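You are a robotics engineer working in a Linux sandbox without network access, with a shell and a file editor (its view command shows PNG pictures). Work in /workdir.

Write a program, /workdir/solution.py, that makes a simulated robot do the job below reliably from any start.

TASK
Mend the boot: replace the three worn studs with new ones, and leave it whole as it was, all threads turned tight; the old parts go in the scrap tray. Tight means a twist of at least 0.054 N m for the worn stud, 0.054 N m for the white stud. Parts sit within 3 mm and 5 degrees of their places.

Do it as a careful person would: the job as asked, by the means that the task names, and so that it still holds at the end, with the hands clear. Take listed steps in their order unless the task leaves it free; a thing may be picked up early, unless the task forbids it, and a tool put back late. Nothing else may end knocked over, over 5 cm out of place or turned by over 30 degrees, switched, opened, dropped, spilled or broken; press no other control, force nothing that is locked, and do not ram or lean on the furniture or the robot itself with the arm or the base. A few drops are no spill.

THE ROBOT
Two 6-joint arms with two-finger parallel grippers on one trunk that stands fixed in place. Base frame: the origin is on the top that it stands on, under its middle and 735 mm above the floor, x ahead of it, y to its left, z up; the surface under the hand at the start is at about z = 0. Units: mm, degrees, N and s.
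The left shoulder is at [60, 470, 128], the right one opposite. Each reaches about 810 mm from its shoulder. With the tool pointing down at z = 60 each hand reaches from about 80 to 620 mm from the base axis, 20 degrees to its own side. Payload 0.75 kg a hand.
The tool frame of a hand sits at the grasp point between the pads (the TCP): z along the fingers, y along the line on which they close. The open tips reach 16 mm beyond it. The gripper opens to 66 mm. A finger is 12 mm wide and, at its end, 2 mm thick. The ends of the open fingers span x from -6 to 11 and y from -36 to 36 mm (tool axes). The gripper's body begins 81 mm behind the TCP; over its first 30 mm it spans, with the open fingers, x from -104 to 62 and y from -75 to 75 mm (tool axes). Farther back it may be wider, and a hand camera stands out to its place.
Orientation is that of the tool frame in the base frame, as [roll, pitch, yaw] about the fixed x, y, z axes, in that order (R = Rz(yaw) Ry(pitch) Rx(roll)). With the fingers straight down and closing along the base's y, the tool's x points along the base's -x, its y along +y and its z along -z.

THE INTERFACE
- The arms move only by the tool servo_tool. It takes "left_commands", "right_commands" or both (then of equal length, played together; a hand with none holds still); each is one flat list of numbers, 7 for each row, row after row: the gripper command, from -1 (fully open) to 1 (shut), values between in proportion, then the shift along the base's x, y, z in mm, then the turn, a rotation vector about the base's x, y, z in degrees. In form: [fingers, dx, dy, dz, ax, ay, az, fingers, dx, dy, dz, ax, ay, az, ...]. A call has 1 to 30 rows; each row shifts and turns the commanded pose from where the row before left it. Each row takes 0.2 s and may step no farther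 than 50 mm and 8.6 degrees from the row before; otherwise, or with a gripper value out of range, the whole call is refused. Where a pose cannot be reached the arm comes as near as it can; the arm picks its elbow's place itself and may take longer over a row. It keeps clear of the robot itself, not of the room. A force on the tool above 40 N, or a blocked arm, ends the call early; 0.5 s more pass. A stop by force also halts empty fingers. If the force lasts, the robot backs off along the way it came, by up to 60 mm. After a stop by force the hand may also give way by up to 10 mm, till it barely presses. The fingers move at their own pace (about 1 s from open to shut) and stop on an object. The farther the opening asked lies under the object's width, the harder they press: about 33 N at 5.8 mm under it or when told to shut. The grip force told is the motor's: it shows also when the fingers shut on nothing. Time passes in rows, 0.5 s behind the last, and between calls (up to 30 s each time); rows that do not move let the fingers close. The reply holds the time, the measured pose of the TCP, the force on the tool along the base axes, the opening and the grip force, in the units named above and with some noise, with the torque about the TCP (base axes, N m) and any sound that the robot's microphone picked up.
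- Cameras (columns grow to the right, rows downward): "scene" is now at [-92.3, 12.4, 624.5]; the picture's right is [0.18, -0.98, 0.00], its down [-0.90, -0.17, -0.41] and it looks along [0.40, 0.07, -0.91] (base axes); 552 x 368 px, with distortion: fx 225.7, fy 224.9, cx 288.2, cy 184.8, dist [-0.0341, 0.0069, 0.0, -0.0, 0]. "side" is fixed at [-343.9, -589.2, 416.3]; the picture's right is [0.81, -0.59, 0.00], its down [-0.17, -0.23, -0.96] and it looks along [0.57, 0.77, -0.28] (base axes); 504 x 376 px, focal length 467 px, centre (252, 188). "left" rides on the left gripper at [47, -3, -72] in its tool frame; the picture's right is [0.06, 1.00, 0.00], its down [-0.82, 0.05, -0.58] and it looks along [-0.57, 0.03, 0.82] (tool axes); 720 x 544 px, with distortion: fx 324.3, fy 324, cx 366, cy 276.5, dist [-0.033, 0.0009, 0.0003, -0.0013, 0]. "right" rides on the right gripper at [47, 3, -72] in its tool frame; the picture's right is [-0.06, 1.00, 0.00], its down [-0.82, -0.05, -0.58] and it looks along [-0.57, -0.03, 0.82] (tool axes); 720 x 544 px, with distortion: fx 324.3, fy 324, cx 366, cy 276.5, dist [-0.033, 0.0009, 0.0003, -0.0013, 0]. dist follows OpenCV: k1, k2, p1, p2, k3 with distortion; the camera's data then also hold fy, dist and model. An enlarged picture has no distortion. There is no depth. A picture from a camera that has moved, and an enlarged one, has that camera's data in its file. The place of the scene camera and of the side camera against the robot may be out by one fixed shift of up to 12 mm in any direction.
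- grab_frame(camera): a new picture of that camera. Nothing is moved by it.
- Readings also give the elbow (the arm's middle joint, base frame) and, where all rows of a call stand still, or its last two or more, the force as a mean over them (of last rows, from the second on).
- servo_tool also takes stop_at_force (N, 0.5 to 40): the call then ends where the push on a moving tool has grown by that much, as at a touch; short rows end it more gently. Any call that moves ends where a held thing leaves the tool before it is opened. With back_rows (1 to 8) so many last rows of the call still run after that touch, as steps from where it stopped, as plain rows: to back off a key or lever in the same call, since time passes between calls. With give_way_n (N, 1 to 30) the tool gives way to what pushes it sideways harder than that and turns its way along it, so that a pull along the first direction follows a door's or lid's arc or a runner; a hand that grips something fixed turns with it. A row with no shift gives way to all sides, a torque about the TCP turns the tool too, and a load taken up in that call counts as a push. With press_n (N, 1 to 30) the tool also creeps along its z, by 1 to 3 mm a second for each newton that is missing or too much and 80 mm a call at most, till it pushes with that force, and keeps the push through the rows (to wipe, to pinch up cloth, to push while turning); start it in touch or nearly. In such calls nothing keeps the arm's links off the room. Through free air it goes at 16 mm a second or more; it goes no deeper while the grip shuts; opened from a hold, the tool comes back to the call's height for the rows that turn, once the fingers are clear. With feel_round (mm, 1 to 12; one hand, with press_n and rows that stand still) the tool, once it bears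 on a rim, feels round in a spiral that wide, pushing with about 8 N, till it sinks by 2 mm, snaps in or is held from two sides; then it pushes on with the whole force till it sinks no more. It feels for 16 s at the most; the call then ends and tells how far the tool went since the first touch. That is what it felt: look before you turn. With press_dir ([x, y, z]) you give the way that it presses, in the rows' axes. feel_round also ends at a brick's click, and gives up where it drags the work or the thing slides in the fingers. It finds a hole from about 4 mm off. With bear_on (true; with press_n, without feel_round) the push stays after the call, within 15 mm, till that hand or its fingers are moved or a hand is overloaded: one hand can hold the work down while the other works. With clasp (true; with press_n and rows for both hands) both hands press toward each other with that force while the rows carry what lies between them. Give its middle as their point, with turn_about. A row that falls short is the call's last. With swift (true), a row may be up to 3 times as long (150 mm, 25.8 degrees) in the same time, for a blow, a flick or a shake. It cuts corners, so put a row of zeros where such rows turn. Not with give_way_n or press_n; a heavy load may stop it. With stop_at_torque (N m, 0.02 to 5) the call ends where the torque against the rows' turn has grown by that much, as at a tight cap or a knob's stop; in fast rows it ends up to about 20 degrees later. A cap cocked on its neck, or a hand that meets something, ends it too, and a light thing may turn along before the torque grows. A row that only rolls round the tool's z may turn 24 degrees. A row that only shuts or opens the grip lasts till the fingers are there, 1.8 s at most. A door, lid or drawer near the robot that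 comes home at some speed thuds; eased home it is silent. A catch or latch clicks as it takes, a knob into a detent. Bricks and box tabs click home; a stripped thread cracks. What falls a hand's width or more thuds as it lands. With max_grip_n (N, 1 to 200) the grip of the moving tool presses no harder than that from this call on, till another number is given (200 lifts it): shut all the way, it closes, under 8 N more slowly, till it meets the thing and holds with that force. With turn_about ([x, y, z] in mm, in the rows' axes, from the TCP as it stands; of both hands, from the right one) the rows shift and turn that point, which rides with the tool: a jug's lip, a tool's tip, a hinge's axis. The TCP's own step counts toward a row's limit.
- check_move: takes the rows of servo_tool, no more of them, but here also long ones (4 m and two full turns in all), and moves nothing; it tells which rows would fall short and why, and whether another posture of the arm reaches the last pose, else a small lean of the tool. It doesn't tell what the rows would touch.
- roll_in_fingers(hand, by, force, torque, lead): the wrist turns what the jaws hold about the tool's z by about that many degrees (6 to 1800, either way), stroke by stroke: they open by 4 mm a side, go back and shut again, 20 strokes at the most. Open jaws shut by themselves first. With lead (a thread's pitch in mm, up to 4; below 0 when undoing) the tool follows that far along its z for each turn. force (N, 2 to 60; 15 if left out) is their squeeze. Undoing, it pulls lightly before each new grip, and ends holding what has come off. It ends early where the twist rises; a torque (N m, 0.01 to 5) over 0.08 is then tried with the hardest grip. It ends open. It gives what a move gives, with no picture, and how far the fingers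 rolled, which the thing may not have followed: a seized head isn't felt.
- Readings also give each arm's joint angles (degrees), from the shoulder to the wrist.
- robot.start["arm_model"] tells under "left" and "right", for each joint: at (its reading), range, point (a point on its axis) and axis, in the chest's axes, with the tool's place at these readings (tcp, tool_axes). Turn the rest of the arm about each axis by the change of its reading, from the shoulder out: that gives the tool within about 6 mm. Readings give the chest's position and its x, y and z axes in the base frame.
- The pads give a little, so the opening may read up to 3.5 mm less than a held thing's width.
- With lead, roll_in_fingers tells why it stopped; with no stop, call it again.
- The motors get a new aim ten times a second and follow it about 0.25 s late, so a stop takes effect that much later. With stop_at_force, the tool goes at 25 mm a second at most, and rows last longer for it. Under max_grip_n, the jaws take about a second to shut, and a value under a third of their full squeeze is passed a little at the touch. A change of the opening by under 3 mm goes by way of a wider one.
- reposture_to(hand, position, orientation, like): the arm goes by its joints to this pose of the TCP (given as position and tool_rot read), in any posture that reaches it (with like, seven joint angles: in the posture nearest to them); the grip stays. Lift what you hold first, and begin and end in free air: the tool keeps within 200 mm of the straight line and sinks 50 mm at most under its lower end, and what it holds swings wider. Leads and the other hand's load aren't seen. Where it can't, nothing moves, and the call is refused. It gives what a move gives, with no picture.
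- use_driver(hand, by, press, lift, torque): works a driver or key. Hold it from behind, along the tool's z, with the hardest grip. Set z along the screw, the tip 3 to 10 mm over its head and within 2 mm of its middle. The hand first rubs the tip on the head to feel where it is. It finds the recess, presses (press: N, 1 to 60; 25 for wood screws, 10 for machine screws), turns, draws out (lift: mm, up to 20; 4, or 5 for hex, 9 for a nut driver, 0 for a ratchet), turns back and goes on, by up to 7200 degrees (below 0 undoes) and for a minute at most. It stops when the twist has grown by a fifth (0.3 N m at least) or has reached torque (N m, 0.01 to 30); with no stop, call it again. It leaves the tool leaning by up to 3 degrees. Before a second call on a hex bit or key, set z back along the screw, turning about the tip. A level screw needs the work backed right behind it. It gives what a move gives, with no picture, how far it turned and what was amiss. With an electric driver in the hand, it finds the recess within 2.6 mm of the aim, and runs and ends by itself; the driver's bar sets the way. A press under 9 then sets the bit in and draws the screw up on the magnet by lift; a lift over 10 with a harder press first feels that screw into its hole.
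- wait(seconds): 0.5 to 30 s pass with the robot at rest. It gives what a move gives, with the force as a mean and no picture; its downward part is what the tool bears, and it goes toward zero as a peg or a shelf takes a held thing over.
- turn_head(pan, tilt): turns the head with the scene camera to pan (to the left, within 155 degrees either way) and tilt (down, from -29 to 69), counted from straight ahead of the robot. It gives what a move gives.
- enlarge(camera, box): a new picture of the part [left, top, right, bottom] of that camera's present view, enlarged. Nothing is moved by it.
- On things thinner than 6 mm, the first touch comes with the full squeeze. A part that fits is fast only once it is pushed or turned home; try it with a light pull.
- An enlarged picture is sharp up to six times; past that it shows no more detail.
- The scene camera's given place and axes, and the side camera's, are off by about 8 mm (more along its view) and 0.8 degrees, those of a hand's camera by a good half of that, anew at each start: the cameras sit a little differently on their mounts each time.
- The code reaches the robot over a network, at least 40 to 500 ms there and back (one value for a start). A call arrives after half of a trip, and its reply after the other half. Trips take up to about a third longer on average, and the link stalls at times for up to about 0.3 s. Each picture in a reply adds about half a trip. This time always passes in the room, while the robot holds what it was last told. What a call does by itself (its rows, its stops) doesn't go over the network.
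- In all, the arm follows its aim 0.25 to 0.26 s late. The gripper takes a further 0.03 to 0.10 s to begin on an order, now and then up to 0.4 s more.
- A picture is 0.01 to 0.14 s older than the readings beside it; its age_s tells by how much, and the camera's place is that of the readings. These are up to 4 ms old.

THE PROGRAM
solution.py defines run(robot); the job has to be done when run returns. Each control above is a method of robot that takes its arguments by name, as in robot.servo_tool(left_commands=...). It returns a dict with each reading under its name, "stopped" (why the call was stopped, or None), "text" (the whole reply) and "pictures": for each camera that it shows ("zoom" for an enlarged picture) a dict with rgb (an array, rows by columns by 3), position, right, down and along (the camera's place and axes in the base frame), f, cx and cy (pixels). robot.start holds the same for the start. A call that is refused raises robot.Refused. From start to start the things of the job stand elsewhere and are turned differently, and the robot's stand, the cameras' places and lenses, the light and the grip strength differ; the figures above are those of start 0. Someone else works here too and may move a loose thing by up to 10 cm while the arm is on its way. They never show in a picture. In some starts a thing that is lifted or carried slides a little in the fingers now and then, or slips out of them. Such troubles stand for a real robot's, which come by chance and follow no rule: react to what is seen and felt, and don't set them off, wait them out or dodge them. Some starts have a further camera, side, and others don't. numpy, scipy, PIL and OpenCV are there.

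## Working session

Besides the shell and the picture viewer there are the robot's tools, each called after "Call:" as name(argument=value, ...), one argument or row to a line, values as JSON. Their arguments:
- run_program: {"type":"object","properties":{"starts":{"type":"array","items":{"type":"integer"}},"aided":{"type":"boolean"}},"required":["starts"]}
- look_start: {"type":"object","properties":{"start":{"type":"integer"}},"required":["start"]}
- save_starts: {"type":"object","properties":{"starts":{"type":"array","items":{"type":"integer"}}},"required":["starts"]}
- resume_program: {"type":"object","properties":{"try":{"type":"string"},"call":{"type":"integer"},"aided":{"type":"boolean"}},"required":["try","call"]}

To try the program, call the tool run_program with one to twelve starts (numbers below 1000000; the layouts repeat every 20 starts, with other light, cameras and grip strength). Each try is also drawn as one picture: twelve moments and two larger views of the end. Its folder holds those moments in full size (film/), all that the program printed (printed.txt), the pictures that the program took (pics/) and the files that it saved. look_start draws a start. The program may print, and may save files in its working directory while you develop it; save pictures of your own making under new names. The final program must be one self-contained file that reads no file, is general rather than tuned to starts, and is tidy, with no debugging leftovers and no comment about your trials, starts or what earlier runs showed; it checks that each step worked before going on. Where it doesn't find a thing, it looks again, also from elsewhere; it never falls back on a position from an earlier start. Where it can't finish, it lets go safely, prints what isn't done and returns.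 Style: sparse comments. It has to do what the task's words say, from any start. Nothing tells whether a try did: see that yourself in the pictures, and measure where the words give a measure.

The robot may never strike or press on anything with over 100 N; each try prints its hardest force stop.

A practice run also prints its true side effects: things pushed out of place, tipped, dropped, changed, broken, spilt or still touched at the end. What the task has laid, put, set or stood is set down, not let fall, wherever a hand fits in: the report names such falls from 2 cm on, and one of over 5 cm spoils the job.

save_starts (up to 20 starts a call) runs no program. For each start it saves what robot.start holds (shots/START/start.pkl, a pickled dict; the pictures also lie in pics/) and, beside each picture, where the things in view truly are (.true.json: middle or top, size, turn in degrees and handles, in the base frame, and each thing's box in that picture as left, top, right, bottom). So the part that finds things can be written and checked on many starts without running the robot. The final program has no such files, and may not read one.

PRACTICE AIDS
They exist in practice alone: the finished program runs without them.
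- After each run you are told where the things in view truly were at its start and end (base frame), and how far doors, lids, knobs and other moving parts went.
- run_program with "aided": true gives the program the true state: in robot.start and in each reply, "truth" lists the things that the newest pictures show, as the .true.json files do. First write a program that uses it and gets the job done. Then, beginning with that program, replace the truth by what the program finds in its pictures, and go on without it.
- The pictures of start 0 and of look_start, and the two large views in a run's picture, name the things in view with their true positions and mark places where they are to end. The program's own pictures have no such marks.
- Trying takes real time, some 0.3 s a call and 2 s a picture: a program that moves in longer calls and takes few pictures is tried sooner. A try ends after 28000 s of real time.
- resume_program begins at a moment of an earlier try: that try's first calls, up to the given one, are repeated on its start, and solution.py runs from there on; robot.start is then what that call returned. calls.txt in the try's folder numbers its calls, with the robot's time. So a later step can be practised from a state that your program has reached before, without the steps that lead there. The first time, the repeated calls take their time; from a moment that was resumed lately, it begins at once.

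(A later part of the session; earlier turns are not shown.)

```bash
cd /workdir; cat dev/p1.py
```

```text
"""Replaces the worn studs of a football boot with two soft arms, guided by the hand cameras."""
import cv2
import numpy as np
from scipy.ndimage import map_coordinates
from scipy.spatial.transform import Rotation

UP = np.array([0.0, 0.0, 1.0])
DOWN = np.diag([-1.0, 1.0, -1.0])

# The parts, in mm. A stud's heights count from the underside of its hexagon.
FLATS, HEX_HEIGHT, SHANK, THREAD, PITCH = 16.4, 8.6, 5.0, 4.6, 1.0
CONES = {"new": [(7.8, HEX_HEIGHT), (5.5, 16.3), (4.0, 18.0)], "worn": [(7.7, HEX_HEIGHT), (6.8, 11.6)]}  # radius, height
BUSH_RADIUS, STUD_AREA, WORN_STUDS = 4.15, 260.0, 3
SOLE_HEIGHT, BLOCK_HEIGHT, TRAY_HEIGHT, TRAY_FLOOR = 134.0, 24.0, 29.0, 12.0
SOLE_SEATS = [(-23, -90), (29, -90), (-29, -32), (29, -32), (-21.5, 98), (21.5, 98)]
SOLE_WIDTHS = ([-130, -120, -100, -70, -35, 0, 30, 100, 120, 135], [0, 21, 37, 44, 44, 36, 33, 35, 27, 0])
BLOCK_SEATS = [(0, -47.1), (0, 0), (0, 47.1)]
BLOCK_SIZE, TRAY_SIZE = np.array([40.0, 140.0]), np.array([85.0, 110.0])

# The arms, in mm and degrees, joints from the shoulder out.
FULL_OPENING, TIP, WRIST, SPAN = 66.0, 16.0, 199.8, 599.0
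SAG = np.array([0, -0.9, -0.4, 0, 0, 0])
FRICTION = np.array([0.10, 0.65, 0.15, 0.22, 0.15, 0.15])
JOINTS, STRAIGHT_ELBOW, LINK = [0, 1, 3, 4, 5, 6], 11.3, 303.0
ELBOW_ROOM = {"left": 65.0, "right": 150.0}  # a wall stands close beside the left arm
PINCH = np.array([0.5, 0.0, TIP])
BODY = np.array([(x, side * y, z) for side in (-1, 1) for x, y, z in
                 ((62, 15, -60), (25, 75, -81), (-25, 75, -81), (-104, 25, -81), (-65, 25, -81), (15, 45, -40), (-20, 45, -40))])

# The work: mm, N and N m.
SAFE_HEIGHT, OPEN, GRIP_FORCE = 205.0, 29.0, 20.0
OVER_SOLE, OVER_BLOCK = 3.3, 1.0
PULL, PRESS = 8.0, 5.0
STOP_TORQUE, FINAL_TORQUE = 0.07, 0.13

WARM, GREY, BLUE, EITHER = range(4)
CELL = 3.0
TABLE = np.stack(np.meshgrid(np.arange(-40, 620, CELL), np.arange(-480, 480, CELL), indexing="ij"), -1)


class Trouble(Exception):
    pass


def turn(vector):
    return Rotation.from_rotvec(np.array(vector, float), degrees=True).as_matrix()


def turn_of(matrix):
    return Rotation.from_matrix(matrix).as_rotvec(degrees=True)


def norm(v):
    return np.linalg.norm(v, axis=-1)


def wrap(angle, period=360.0):
    return (angle + period / 2) % period - period / 2


def ramp(value, low, high):
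    return np.clip((value - low) / (high - low), 0, 1).astype(np.float32)


def solve(residuals, start, spread, scale):
    """Robust least squares with a prior of the given spread round zero."""
    x = np.array(start, float)
    for _ in range(3):
        r = residuals(x)
        jacobian = np.array([(residuals(x + d) - r) / 1e-3 for d in np.eye(len(x)) * 1e-3]).T
        weighted = jacobian.T / (1 + (r / scale) ** 2)
        x -= np.linalg.solve(weighted @ jacobian + np.diag(spread ** -2.0), weighted @ r + x / spread ** 2)
    return x


class Camera:
    def __init__(self, picture, place=None, axes=None):
        self.picture = picture
        if place is None:
            place = np.array(picture["position"], float)
            axes = Rotation.from_matrix(np.c_[picture["right"], picture["down"], picture["along"]]).as_matrix()
        self.place, self.axes = place, axes
        self.focal = np.array([picture["f"], picture.get("fy", picture["f"])], float)
        self.centre = np.array([picture["cx"], picture["cy"]], float) - 0.5
        self.dist = np.array(picture.get("dist", np.zeros(5)), float)

    def carried(self, place, axes):
        return Camera(self.picture, place + axes @ self.place, axes @ self.axes)

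    def moved(self, step, pivot):
        spin = turn(step[3:])
        return self.carried(pivot + step[:3] - spin @ pivot, spin)

    def pixels(self, points):
        local = (np.asarray(points, float) - self.place) @ self.axes
        depth = np.maximum(local[..., 2], 1.0)
        x, y = local[..., 0] / depth, local[..., 1] / depth
        r2 = np.minimum(x * x + y * y, 4.0)
        k1, k2, p1, p2 = self.dist[:4]
        radial = 1 + k1 * r2 + k2 * r2 * r2
        bent = [x * radial + 2 * p1 * x * y + p2 * (r2 + 2 * x * x), y * radial + p1 * (r2 + 2 * y * y) + 2 * p2 * x * y]
        return np.stack(bent, -1) * self.focal + self.centre


def ring(radius, height, count, start=0.0):
    angle = np.radians(start) + np.arange(count) * 2 * np.pi / count
    return np.c_[radius * np.cos(angle), radius * np.sin(angle), np.full(count, height)]


def stud_solids(kind, yaw=0.0):
    corner = FLATS / np.sqrt(3)
    return [np.r_[ring(corner, 0, 6, yaw), ring(corner, HEX_HEIGHT, 6, yaw)],
            np.vstack([ring(radius, height, 16) for radius, height in CONES[kind]])]


def within(polygon, pixels, margin):
    side = np.roll(polygon, -1, 0) - polygon
    outward = side[:, ::-1] * [1, -1] / np.maximum(norm(side), 1e-6)[:, None]
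    return (((pixels[:, None] - polygon) * outward).sum(2) < margin).all(1)


def silhouette(camera, solids, gap=2.5):
    """Points on the outline of a union of convex solids, with their outward normals in the picture."""
    hulls = [s[cv2.convexHull(camera.pixels(s).astype(np.float32), returnPoints=False).ravel()] for s in solids]
    polygons = [camera.pixels(h) for h in hulls]
    points, normals = [], []
    for k, (hull, polygon) in enumerate(zip(hulls, polygons)):
        side = np.roll(polygon, -1, 0) - polygon
        run = np.r_[0, np.cumsum(norm(side))]
        at = np.arange(gap / 2, run[-1], max(gap, run[-1] / 200))
        i = np.searchsorted(run, at) - 1
        share = ((at - run[i]) / norm(side)[i])[:, None]
        free = np.ones(len(at), bool)
        for other in polygons[:k] + polygons[k + 1:]:
            free &= ~within(other, polygon[i] + side[i] * share, 0.5)
        points.append((hull[i] + (np.roll(hull, -1, 0) - hull)[i] * share)[free])
        normals.append((side[i, ::-1] * [1, -1] / norm(side)[i, None])[free])
    return np.vstack(points), np.vstack(normals)


def outlines(camera, parts):
    found = [(*silhouette(camera, solids), layer) for solids, layer in parts]
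    return (np.vstack([f[0] for f in found]), np.vstack([f[1] for f in found]),
            np.concatenate([np.full(len(f[0]), f[2]) for f in found]))


def finger_edges(camera, opening):
    """Points on the fingers' straight outer edges in the tool frame, with normals that point into the fingers."""
    lines = [((9.1, 0, TIP), (-1.0, 0, TIP), 8, -1), ((-1.0, 0, TIP), (-17.2, 4.5, TIP - 45), 20, -1),
             ((9.1, 1, TIP), (14.8, 13.5, TIP - 28), 20, 1)]
    points, normals = [], []
    for side in (-1, 1):
        for a, b, count, inward in lines:
            line = (np.linspace(a, b, count + 4)[2:-2] + [0, opening / 2 - 0.1, 0]) * [1, side, 1]
            along = np.diff(camera.pixels(line[[0, -1]]), axis=0)[0]
            points.append(line)
            normals += [along[::-1] * [-1, 1] / norm(along) * inward * side] * count
    return np.vstack(points), np.array(normals), np.full(len(normals), WARM)


def finger_mask(camera, opening):
    mask = np.zeros(camera.picture["rgb"].shape[:2], np.uint8)
    shape = np.array([(9, 0, 16), (-1, 0, 16), (-23, 6, -45), (-23, 80, -45), (16, 80, -18), (16, 16, -18), (9, 1.2, 16)])
    for side in (-1, 1):
        corners = camera.pixels((shape + [0, opening / 2, 0]) * [1, side, 1])
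        cv2.fillPoly(mask, [np.int32(np.clip(corners, -5000, 5000))], 1)
    return cv2.dilate(mask, np.ones((9, 9), np.uint8))


class View:
    """A picture in grey layers, in each of which some of the parts stand out bright; in the last, bright or dark."""

    def __init__(self, camera, mask=None):
        self.camera, self.rgb = camera, cv2.GaussianBlur(camera.picture["rgb"].astype(np.float32), (0, 0), 0.7)
        self.mask = np.zeros(self.rgb.shape[:2], np.uint8) if mask is None else mask
        red, _, blue = self.rgb.transpose(2, 0, 1) + 4
        self.layers = np.array([10 * np.sqrt(red + 1.5 * np.maximum(red - blue, 0)), 120 * np.log(blue / red),
                                10 * np.sqrt(blue), 15 * np.sqrt(red)])

    def shows(self, pixels):
        limit = np.array(self.mask.shape[::-1]) - 1
        at = np.int32(np.clip(pixels, 0, limit))
        return ((pixels > 4) & (pixels < limit - 4)).all(-1) & (self.mask[at[..., 1], at[..., 0]] == 0)

    def colours(self, points):
        pixels = self.camera.pixels(points)
        at = np.int32(pixels[self.shows(pixels)] + 0.5)
        return self.rgb[at[:, 1], at[:, 0]] + 4

    def edges(self, pixels, normals, layers, reach):
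        """Offset and steepness of the steepest fall of the picture along each normal."""
        steps = np.arange(-reach - 1, reach + 1.01, 0.5)
        line = pixels[:, None] + normals[:, None] * steps[:, None]
        at = np.array([line + (normals[:, ::-1] * [-k, k])[:, None] for k in (-1, 0, 1)])
        layer = np.broadcast_to(layers[:, None], at.shape[:3])
        profile = map_coordinates(self.layers, [layer, at[..., 1], at[..., 0]], order=1, mode="nearest").mean(0)
        fall = (profile[:, :-4] - profile[:, 4:]) / 2
        fall[layers == EITHER] = abs(fall[layers == EITHER])
        best = np.clip(fall.argmax(1), 1, fall.shape[1] - 2)
        before, peak, after = (fall[np.arange(len(best)), best + k] for k in (-1, 0, 1))
        fraction = np.clip((before - after) / (2 * np.minimum(before - 2 * peak + after, -1e-6)), -1, 1)
        return steps[2:-2][best] + 0.5 * fraction, np.where(peak >= np.maximum(before, after), peak, 0)

    def search(self, model, pivot, rolls=range(-10, 11, 2), rises=(-10, 0, 10), width=90):
        """The camera's step that lays the model's outlines roughly on the picture."""
        soft = [cv2.GaussianBlur(layer, (0, 0), 2.5) for layer in self.layers]
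        slope = np.array([np.dstack([cv2.Sobel(s, -1, 1, 0), cv2.Sobel(s, -1, 0, 1)]) / 8 for s in soft])
        slope *= ((1 - self.mask) / (norm(slope) + 1))[..., None]
        slope[:, [0, -1]] = slope[:, :, [0, -1]] = 0
        shifts = np.stack(np.meshgrid(*[np.arange(-width, width + 1, 3)] * 2), -1).reshape(-1, 1, 2)
        best = (-1.0,)
        for roll in rolls:
            for rise in rises:
                trial = self.camera.moved(np.array([0, 0, rise, 0, 0, roll]), pivot)
                points, normals, layers = (a[::3] for a in model(trial))
                pixels = trial.pixels(points) + shifts
                at = np.int32(np.clip(pixels + 0.5, 0, np.array(self.mask.shape[::-1]) - 1))
                score = -(slope[layers, at[..., 1], at[..., 0]] * normals).sum(2).mean(1)
                if score.max() > best[0]:
                    best = (score.max(), points, pixels[score.argmax()])
        _, points, pixels = best
        return solve(lambda x: 0.1 * (self.camera.moved(x, pivot).pixels(points) - pixels).ravel(),
                     np.zeros(6), np.array([10, 10, 10, 4, 4, 4.0]), 10)

    def fit(self, model, pivot, spread, step=np.zeros(6), reaches=(10, 6, 4, 3, 2, 2)):
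        """The camera's step that lays the outlines exactly on the picture, and the share of them that is met."""
        x, spread = np.r_[step, np.zeros(4)], np.r_[spread, 0.3, 0.3, 0.3, 0.01]  # the last four: blur swells the outlines
        for reach in reaches:
            trial = self.camera.moved(x[:6], pivot)
            outline = model(trial)
            seen = self.shows(trial.pixels(outline[0]))
            if seen.sum() < 15:
                return x[:6], 0.0
            points, normals, layers = (a[seen] for a in outline)
            pixels = trial.pixels(points) + normals * x[6 + layers, None]
            offset, steepness = self.edges(pixels, normals, layers, reach)
            edge, weight = pixels + normals * offset[:, None], ramp(steepness, 0, 6)
            x = solve(lambda x: (((self.camera.moved(x[:6], pivot).pixels(points) - edge) * normals).sum(1) + x[6 + layers]) * weight,
                      x, spread, max(0.5, reach / 4))
        return x[:6], float(((abs(offset) < 1) & (weight > 0.4)).mean())

    def agreement(self, parts):
        points, normals, layers = outlines(self.camera, parts)
        pixels = self.camera.pixels(points)
        seen = self.shows(pixels)
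        if seen.sum() < 12:
            return 0.0
        offset, steepness = self.edges(pixels[seen], normals[seen], layers[seen], 3)
        return float((ramp(steepness, 0, 6) / (1 + offset ** 2)).mean())

    def from_above(self, height):
        pixels = self.camera.pixels(np.dstack([TABLE, np.full(TABLE.shape[:2], height)])).astype(np.float32)
        return cv2.remap(self.rgb, pixels[..., 0], pixels[..., 1], cv2.INTER_LINEAR) + 4, self.shows(pixels)


def match(zones, size, period):
    """The best (score, x, y, yaw) on the table for a thing, given maps of how well each of its zones is suited."""
    steps = np.arange(-size, size + 1, CELL)
    grid = np.stack(np.meshgrid(steps, steps, indexing="ij"), -1)
    best, best_yaw = np.zeros(TABLE.shape[:2]), np.zeros(TABLE.shape[:2])
    for yaw in np.arange(-period / 2, period / 2, 3.0):
        local, score = grid @ turn(UP * yaw)[:2, :2], 1.0
        for suited, zone in zones:
            kernel = zone(local).astype(np.float32)
            score = score * cv2.filter2D(suited, -1, kernel / kernel.sum(), borderType=cv2.BORDER_CONSTANT)
        best, best_yaw = np.maximum(best, score), np.where(score > best, yaw, best_yaw)
    at = np.unravel_index(best.argmax(), best.shape)
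    return best[at], *TABLE[at], best_yaw[at]


def beyond(local, size):
    return (abs(local) - size / 2).max(-1)


def nearest(local, spots):
    return norm(local[..., None, :] - np.array(spots)).min(-1)


def find_boot(view):
    rgb, seen = view.from_above(SOLE_HEIGHT + 4)
    red = rgb[..., 0] / np.percentile(rgb[seen][:, 0], 80)
    dark = ramp(red, 0.66, 0.52) * seen
    spots = ramp(cv2.morphologyEx(red, cv2.MORPH_TOPHAT, np.ones((9, 9))), 0.03, 0.2)

    def past_rim(local):
        return np.maximum(abs(local[..., 0]) - np.interp(local[..., 1], *SOLE_WIDTHS), abs(local[..., 1] - 2.5) - 132.5)

    return match([(dark, lambda p: (past_rim(p) < -3) & (nearest(p, SOLE_SEATS) > 15)),
                  (1 - dark, lambda p: abs(past_rim(p) - 10) < 6),
                  (spots, lambda p: nearest(p, SOLE_SEATS) < 7)], 150, 360)


def find_block(view):
    rgb, seen = view.from_above(BLOCK_HEIGHT - 3)
    hue = np.log(rgb[..., 1] / rgb[..., 2])
    yellow = ramp(hue - np.median(hue[seen]), 0.1, 0.3) * seen
    return match([(yellow, lambda p: (beyond(p, BLOCK_SIZE) < 0) & (nearest(p, BLOCK_SEATS) > 14)),
                  (1 - yellow, lambda p: abs(beyond(p, BLOCK_SIZE) - 10) < 7)], 90, 180)


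def find_tray(view):
    rgb, seen = view.from_above(TRAY_HEIGHT)
    light, hue = np.log(rgb[..., 1]), np.log(rgb[..., 0] / rgb[..., 1])
    lines = cv2.morphologyEx(light, cv2.MORPH_CLOSE, np.ones((5, 5))) - cv2.morphologyEx(light, cv2.MORPH_OPEN, np.ones((5, 5)))
    rim = ramp(lines, 0.04, 0.25) * seen
    plain = ramp(abs(hue - np.percentile(hue[seen], 25)), 0.3, 0.2) * ramp(light - np.percentile(light[seen], 80), -0.9, -0.6) * seen
    sides = [lambda p, k=k, s=s: (abs(beyond(p, TRAY_SIZE) + 3) < 3.5) & (s * p[..., k] > TRAY_SIZE[k] / 2 - 7) for k in (0, 1) for s in (-1, 1)]
    return match([(plain * (1 - rim), lambda p: beyond(p, TRAY_SIZE) < -16),
                  *[(0.2 + 0.8 * rim, side) for side in sides]], 75, 180)




def scrap_map(view, middle, yaw):
    """Places on the tray's floor, and for each whether something dark lies there."""
    rgb, seen = view.from_above(TRAY_FLOOR + 8)
    floor = (beyond((TABLE - middle[:2]) @ turn(UP * yaw)[:2, :2], TRAY_SIZE) < -11) & seen
    blue = rgb[floor][:, 2]
    return TABLE[floor], blue < 0.62 * np.percentile(blue, 70)
```

```bash
cd /workdir; cat dev/p2.py
```

```text
from p1 import *  #D
from dbg import *  #D
class Seat:
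    """A hole for a stud, and the kind of stud that is in it, if any."""

    def __init__(self, holder, offset):
        self.holder, self.offset = holder, np.array([*offset, 0.0])
        self.kind, self.yaw, self.rise, self.tight = "unknown", 0.0, 0.0, True

    @property
    def place(self):
        return self.holder.place + turn(UP * self.holder.yaw) @ self.offset

    def parts(self):
        if self.kind is None:
            return [([ring(BUSH_RADIUS, 0, 16) + self.place], WARM)] if self.holder.threaded else []
        solids = stud_solids("new" if self.kind == "new" else "worn", self.holder.yaw + self.yaw)
        layer = GREY if not self.holder.threaded else BLUE if self.kind == "new" else WARM
        return [([s + self.place + UP * self.rise for s in solids], layer)]

    def measure(self, view, name, values):
        """Keeps the one of these values for yaw or rise that suits the picture best."""
        old, scores = getattr(self, name), []
        for value in values:
            setattr(self, name, value)
            scores.append(view.agreement(self.parts()))
        setattr(self, name, values[np.argmax(scores)] if max(scores) > 0.3 else old)
        return max(scores)

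    def kind_shown(self, view):
        zones = np.r_[ring(2, 10, 8), ring(5, 10, 16), ring(7, HEX_HEIGHT, 16)] + self.place, ring(3.4, 0, 16) + self.place
        body, bush, ground = (np.log(view.colours(zone)) for zone in (*zones, self.holder.surface()))
        if min(len(body), len(bush), len(ground)) < 12:
            return self.kind
        bright = np.percentile(body[:, 2], 80) - np.median(ground[:, 2])
        body, bush = (np.median(c, 0) - np.median(ground, 0) for c in (body, bush))
        log("   colour", self.offset[:2], self.kind, body, bush, bright - 3 * (body[0] - body[2]))  #D
        if not self.holder.threaded:
            return "new" if body[2] - body[0] > 0.25 else None
        if bush[1] - bush[2] > 0.45 and bush[1] > body[1] + 0.15:
            return None
        return "new" if bright - 3 * (body[0] - body[2]) > 0.4 else "worn"


class Holder:
    """The boot, or the block that holds the new studs."""

    def __init__(self, name, height, offsets, finder):
        self.name, self.height, self.finder, self.threaded = name, height, finder, name == "boot"
        self.place, self.yaw = None, 0.0
        self.frames = {}  # for each hand that has seen it: that hand's shift and spin
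        self.seats = [Seat(self, offset) for offset in offsets]

    def model(self, camera):
        parts = [part for seat in self.seats for part in seat.parts()]
        if not self.threaded:
            corners = np.array([(x, y, 0) for x in (-0.5, 0.5) for y in (-0.5, 0.5)]) * [*BLOCK_SIZE, 0]
            parts.append(([corners @ turn(UP * self.yaw).T + self.place], WARM))
        return outlines(camera, parts)

    def surface(self):
        """Points on the holder's top, clear of its seats."""
        wide, long, low = (22, 110, -3) if self.threaded else (16, 66, 0)
        points = np.array([(x, y, low) for x in range(-wide, wide + 1, 4) for y in range(-long, long + 1, 4)])
        points = points[nearest(points[:, :2], [seat.offset[:2] for seat in self.seats]) > 17]
        return points @ turn(UP * self.yaw).T + self.place

    def holding(self, kind):
        return [seat for seat in self.seats if seat.kind == kind]


class Load:
    """A held stud, placed in the tool's frame: as it was gripped, and as it was last seen."""

    def __init__(self, kind, place, along):
        along = along * [1, 0, 1] / norm(along[[0, 2]])
        self.kind, self.yaw = kind, 0.0
        self.place, self.axes = self.gripped = place * [1, 0, 1], np.c_[np.cross([0, 1, 0], along), [0, 1, 0], along]

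    def parts(self):
        hexagon, cone = (solid @ self.axes.T + self.place for solid in stud_solids(self.kind, self.yaw))
        return [([hexagon, cone], EITHER), ([hexagon[6:], cone], EITHER), ([cone[-16:]], EITHER)]

    def measure(self, view, on_flats):
        """Finds how far the stud has slid and turned in the fingers."""
        def score(slide, yaw):
            self.place, self.axes, self.yaw = self.gripped[0] - self.gripped[1][:, 2] * slide, self.gripped[1], yaw
            return view.agreement(self.parts()) - 0.004 * abs(slide)

        before = self.place, self.axes, self.yaw
        slides, yaws = (np.arange(-3, 10, 0.75), [0]) if on_flats else (np.arange(3, 16, 0.75), range(-30, 30, 10))
        best = max(((slide, yaw) for slide in slides for yaw in yaws), key=lambda trial: score(*trial))
        score(*best)
        parts, pivot = self.parts(), self.place + self.axes[:, 2] * 4
        step, met = view.fit(lambda c: outlines(c, parts), pivot, [0.5, 0.3, 1.5, 0.5, 2, 2], reaches=(4, 3, 2, 2))
        back = turn(step[3:] * [0, 1, 0]).T
        self.place, self.axes = pivot + back @ (self.place - pivot - step[:3]), back @ self.axes
        log("   load", best, step, round(met, 2), self.place, np.degrees(self.axes[0, 2]).round(1))  #D
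        if met < 0.4:
            self.place, self.axes, self.yaw = before


class Hand:
    """One arm. Its aim is the commanded joints; shift and spin carry its readings over to what its camera sees."""

    def __init__(self, robot, side):
        self.robot, self.side, self.state = robot, side, robot.start
        model, chest = robot.start["arm_model"][side], np.array(robot.start["chest position"], float)
        self.home = np.array(model["at"])[JOINTS]
        self.points, self.axes = np.array(model["point"])[JOINTS] + chest, np.array(model["axis"])[JOINTS]
        self.axes /= norm(self.axes)[:, None]
        self.home_pose = np.array(model["tcp"]) + chest, Rotation.from_matrix(np.array(model["tool_axes"]).T).as_matrix()
        self.shoulder = self.points[1]
        camera, (place, axes) = Camera(robot.start["pictures"][side]), self.reading()
        self.mount = axes.T @ (camera.place - place), axes.T @ camera.axes
        self.shift, self.spin = np.zeros(3), np.eye(3)
        self.lag = np.array([SAG - FRICTION, SAG + FRICTION])
        self.grip, self.aim = -1.0, None
        self.load = None

    def read(self, name):
        return np.array(self.state[f"{self.side}_{name}"], float)

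    def reading(self):
        return self.read("position"), Rotation.from_euler("xyz", self.read("tool_rot"), degrees=True).as_matrix()

    def joints(self):
        return self.inverse(*self.reading(), self.read("joint angles")[JOINTS])

    def pose(self):
        place, axes = self.reading()
        return place + self.shift, self.spin @ axes

    def yaw(self):
        jaws = self.pose()[1][:, 1]
        return np.degrees(np.arctan2(-jaws[0], jaws[1]))

    def bearing(self, place):
        """The tool's yaw at this place with the wrist unrolled."""
        out, jaws = place - self.shift - self.shoulder, self.spin[:, 1]
        return np.degrees(np.arctan2(out[1], out[0]) + np.arctan2(-jaws[0], jaws[1]))

    def twist(self):
        return -self.read("torque") @ self.reading()[1][:, 2]

    def holds(self):
        return self.grip == 1 and 6 < self.read("grip_width") < 26

    def has_flats(self):
        return FLATS - 1.7 < self.read("grip_width") < FLATS + 0.2

    def forward(self, joints):
        spin, shift, axes, points = np.eye(3), np.zeros(3), [], []
        for axis, point, step in zip(self.axes, self.points, turn(self.axes * (joints - self.home)[:, None])):
            axes.append(spin @ axis)
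            points.append(spin @ point + shift)
            spin, shift = spin @ step, shift + spin @ (point - step @ point)
        place = spin @ self.home_pose[0] + shift
        jacobian = np.r_[np.radians(np.cross(axes, place - np.array(points))).T, np.array(axes).T]
        return place, spin @ self.home_pose[1], jacobian

    def inverse(self, place, axes, joints):
        for _ in range(40):
            here, facing, jacobian = self.forward(joints)
            step = np.linalg.solve(jacobian, np.r_[place - here, turn_of(axes @ facing.T)])
            joints = joints + step / max(1, abs(step[:5]).max() / 12)
            joints[2] = max(joints[2], STRAIGHT_ELBOW + 3)
            if abs(step).max() < 0.01:
                break
        return joints

    def overreach(self, place, axes, slack=0.0):
        """The turn by which the tool has to lean for the arm to neither stretch nor fold too far at this pose, as it is read."""
        level = (place - self.shoulder) * [1, 1, 0]
        level /= norm(level)
        back = np.radians(STRAIGHT_ELBOW) - np.arcsin(min(0.6, ELBOW_ROOM[self.side] / LINK / max(abs(level[1]), 0.01)))
        elbow = self.shoulder + LINK * (np.sin(back) * level + np.cos(back) * UP)
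        for centre, span, way in ((self.shoulder, SPAN + slack, 1), (elbow, LINK - slack, -1)):
            out, along = place - centre, axes[:, 2]
            allowed = np.arccos(np.clip((out @ out + WRIST ** 2 - span ** 2) / (2 * norm(out) * WRIST), -1, 1))
            excess, axis = np.arccos(along @ out / norm(out)) - allowed, np.cross(along, out)
            if excess * way > 0:
                return axis / norm(axis) * np.degrees(excess)
        return np.zeros(3)

    def as_read(self, place, axes):
        return place - self.shift, self.spin.T @ axes

    def reaches(self, place, axes):
        return not self.overreach(*self.as_read(place, axes)).any()

    def joints_for(self, place, axes):
        place, axes = self.as_read(place, axes)
        joints = self.inverse(place, turn(self.overreach(place, axes)) @ axes, self.joints())
        return np.r_[joints[:5], wrap(joints[5])]

    def call(self, control, **arguments):
        self.state = getattr(self.robot, control)(**arguments)
        held(self)  #D

    def take_aim(self):
        """Commands the pose that the arm is in, so that the command is known."""
        self.aim = self.joints() + self.lag.mean(0)
        place, axes, _ = self.forward(self.aim)
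        try:
            self.call("reposture_to", hand=self.side, position=place.tolist(), like=self.read("joint angles").tolist(),
                      orientation=Rotation.from_matrix(axes).as_euler("xyz", degrees=True).tolist())
        except self.robot.Refused:
            log("   refused aim")  #D
            self.aim = self.joints()

    def follow(self, aims, **options):
        """Leads the command through these joint angles. Returns why the arm was stopped, if it was."""
        rows, pose = [], self.forward(self.aim)
        for start, end in zip([self.aim, *aims], aims):
            goal, rolling = self.forward(end), abs(end - start)[:5].max() < 0.1
            count = int(max(norm(goal[0] - pose[0]) / 44, norm(turn_of(goal[1] @ pose[1].T)) / (22 if rolling else 8))) + 1
            for joints in np.linspace(start, end, count + 1)[1:]:
                goal = self.forward(joints)
                rows.append([self.grip, *(goal[0] - pose[0]), *turn_of(goal[1] @ pose[1].T)])
                pose = goal
        for first in range(0, len(rows), 30):
            self.call("servo_tool", **{f"{self.side}_commands": np.ravel(rows[first:first + 30]).tolist()}, **options)
            stopped = self.state["stopped"]
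            if stopped:
                log("   STOP", stopped)  #D
                self.take_aim()
                return stopped
        self.aim = np.array(aims[-1])
        return None

    def move(self, aims):
        stopped = self.follow(aims)
        if stopped:
            raise Trouble(f"the {self.side} arm was {stopped}")

    def set_opening(self, opening, **options):
        self.grip = float(np.clip(1 - 2 * opening / FULL_OPENING, -1, 1))
        self.follow([self.aim], **options)

    def rolled(self, angle):
        """Aims that roll the tool about its own axis by this angle of its joint."""
        return list(np.linspace(self.aim, self.aim + np.eye(6)[5] * angle, int(abs(angle) / 21) + 2)[1:])

    def travel(self, place, axes, pace=35.0):
        goal = self.joints_for(place, axes) + self.lag.mean(0)
        path = self.rolled(goal[5] - self.aim[5]) if abs(goal[5] - self.aim[5]) > 45 else [self.aim]
        start, end = self.forward(path[-1])[0], self.forward(goal)[0]
        shares = np.linspace(0, 1, int(norm(end - start) / pace) + 3)[1:]
        for share, joints in [(s, path[-1] + (goal - path[-1]) * s) for s in (*shares[:-1], shares[-2:].mean(), 1)]:
            point, facing = start + (end - start) * share, self.forward(joints)[1]
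            path.append(self.inverse(point, turn(self.overreach(point, facing, 1.5)) @ facing, joints))
        self.move(path)

    def gap_to(self, place, axes):
        (place, axes), (here, facing) = self.as_read(place, axes), self.reading()
        return np.r_[place - here, turn_of(turn(self.overreach(place, axes)) @ axes @ facing.T)]

    def led(self, wanted):
        """Aims that lead the joints through their friction and on by these angles."""
        start = self.joints()
        lag = np.where(wanted == 0, self.lag.mean(0), np.where(wanted > 0, self.lag[1], self.lag[0]))
        count = int(np.ceil(max(2, norm((self.forward(start)[2] @ wanted)[:3]) / 4, abs(wanted).max() / 2)))
        return [start + lag + wanted * share for share in (*np.sin(np.linspace(0, np.pi / 2, count + 1)[1:]), 1)]

    def by_joints(self, used, gap):
        """The angles by which only these joints close the first so many parts of the gap."""
        wanted = np.zeros(6)
        wanted[used] = np.linalg.solve(self.forward(self.joints())[2][:len(used), used], gap[:len(used)])
        return wanted

    def push(self, height):
        """Pulls up or presses down by a spring's worth of so many mm. Returns how far the tool rose."""
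        before, wanted = self.read("position"), self.by_joints([1, 3, 4], UP * height)
        self.move(self.led(wanted * (abs(wanted) > 0.2)))
        log("   push", round(height, 1), round((self.read("position") - before)[2], 1), self.read("grip_width"))  #D
        return (self.read("position") - before)[2]

    def lifts_freely(self):
        return self.push(PULL) > PULL / 4 and self.push(PULL) > PULL / 3

    def relax(self):
        self.move([self.joints() + self.lag.mean(0)])

    def let_go(self, opening=OPEN, relax=True):
        if relax:
            self.relax()
        self.load = None
        self.set_opening(opening)

    def settle(self, place, axes, across=0.6, along=1.2, lean=1.2):
        """Short moves, each with as few joints as will do, until the tool is at this pose."""
        def miss(gap):
            return max(norm(gap[:2]) / across, abs(gap[2]) / along, norm(gap[3:5]) / lean, abs(gap[5]) / 3)

        lag = self.lag.copy()
        for attempt in range(12):
            gap, start = self.gap_to(place, axes), self.joints()
            if miss(gap) < 1 + max(0, attempt - 5) / 6:
                log("   settled", attempt, gap)  #D
                return
            options = [self.by_joints(used, gap) for used in ([3, 4], [1, 3, 4])]
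            options = [wanted for wanted in options if miss(gap - self.forward(start)[2] @ wanted) < 0.9]
            wanted = options[0] if options else self.joints_for(place, axes) - start
            wanted[abs(wanted) < 0.05] = 0
            self.move(self.led(wanted) + [start + wanted + self.lag.mean(0)])
            self.lag[(wanted > 0).astype(int), range(6)] += 0.3 * np.clip(start + wanted - self.joints(), -0.3, 0.3) * (wanted != 0)
            self.lag = np.clip(self.lag, SAG + np.outer([-2.2, 0.2], FRICTION), SAG + np.outer([-0.2, 2.2], FRICTION))
        log("   unsettled", gap, self.lag)  #D
        self.lag = lag
        raise Trouble(f"the {self.side} hand does not get to its place")

    def snapshot(self):
        return Camera(self.robot.grab_frame(camera=self.side)["pictures"][self.side], *self.mount)

    def calibrate(self):
        """Finds how the camera sits on its mount from the fingers' edges. Returns the share of them that is met."""
        camera, opening = self.snapshot(), float(self.read("grip_width"))
        step, met = View(camera).fit(lambda c: finger_edges(c, opening), camera.place, [3, 3, 3, 0.1, 0.1, 0.1],
                                     reaches=(30, 25, 15, 8, 4, 3, 2))
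        log("mount", self.side, step, met)  #D
        if met > 0.8:
            camera = camera.moved(step, camera.place)
            self.mount = camera.place, camera.axes
        return met

    def view(self):
        """A new picture, placed in the base frame. The pose of a held stud is measured anew in it."""
        camera = self.snapshot()
        view = View(camera, finger_mask(camera, float(self.read("grip_width"))))
        if self.load:
            self.load.measure(view, self.has_flats())
            corners = camera.pixels(np.vstack(self.load.parts()[0][0]))
            cv2.fillConvexPoly(view.mask, cv2.convexHull(np.int32(corners)), 1)
            view.mask = cv2.dilate(view.mask, np.ones((5, 5), np.uint8))
        view.camera = camera.carried(*self.pose())
        return view

    def look(self, holder, **search):
        """Corrects the hand's pose by a picture of the holder. Returns the picture, or None if the holder is not there."""
        view, pivot = self.view(), self.pose()[0]
        step = view.search(holder.model, pivot, **search) if search else np.zeros(6)
        spread = [10, 10, 10, 4, 4, 4] if search.get("width", 0) > 60 else [4, 4, 3, 0.7, 0.7, 1.5] if search else [1.5, 1.5, 1.5, 0.4, 0.4, 0.6]
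        step, met = view.fit(holder.model, pivot, spread, step)
        log("look", self.side, holder.name, step, round(met, 2), "->", self.shift + step[:3], turn_of(turn(step[3:]) @ self.spin))  #D
        keep(view, view.camera.moved(step, pivot), holder.model, self)  #D
        if met < 0.5:
            return None
        self.shift, self.spin = self.shift + step[:3], turn(step[3:]) @ self.spin
        holder.frames[self.side] = self.shift, self.spin
        view.camera = view.camera.moved(step, pivot)
        return view
```

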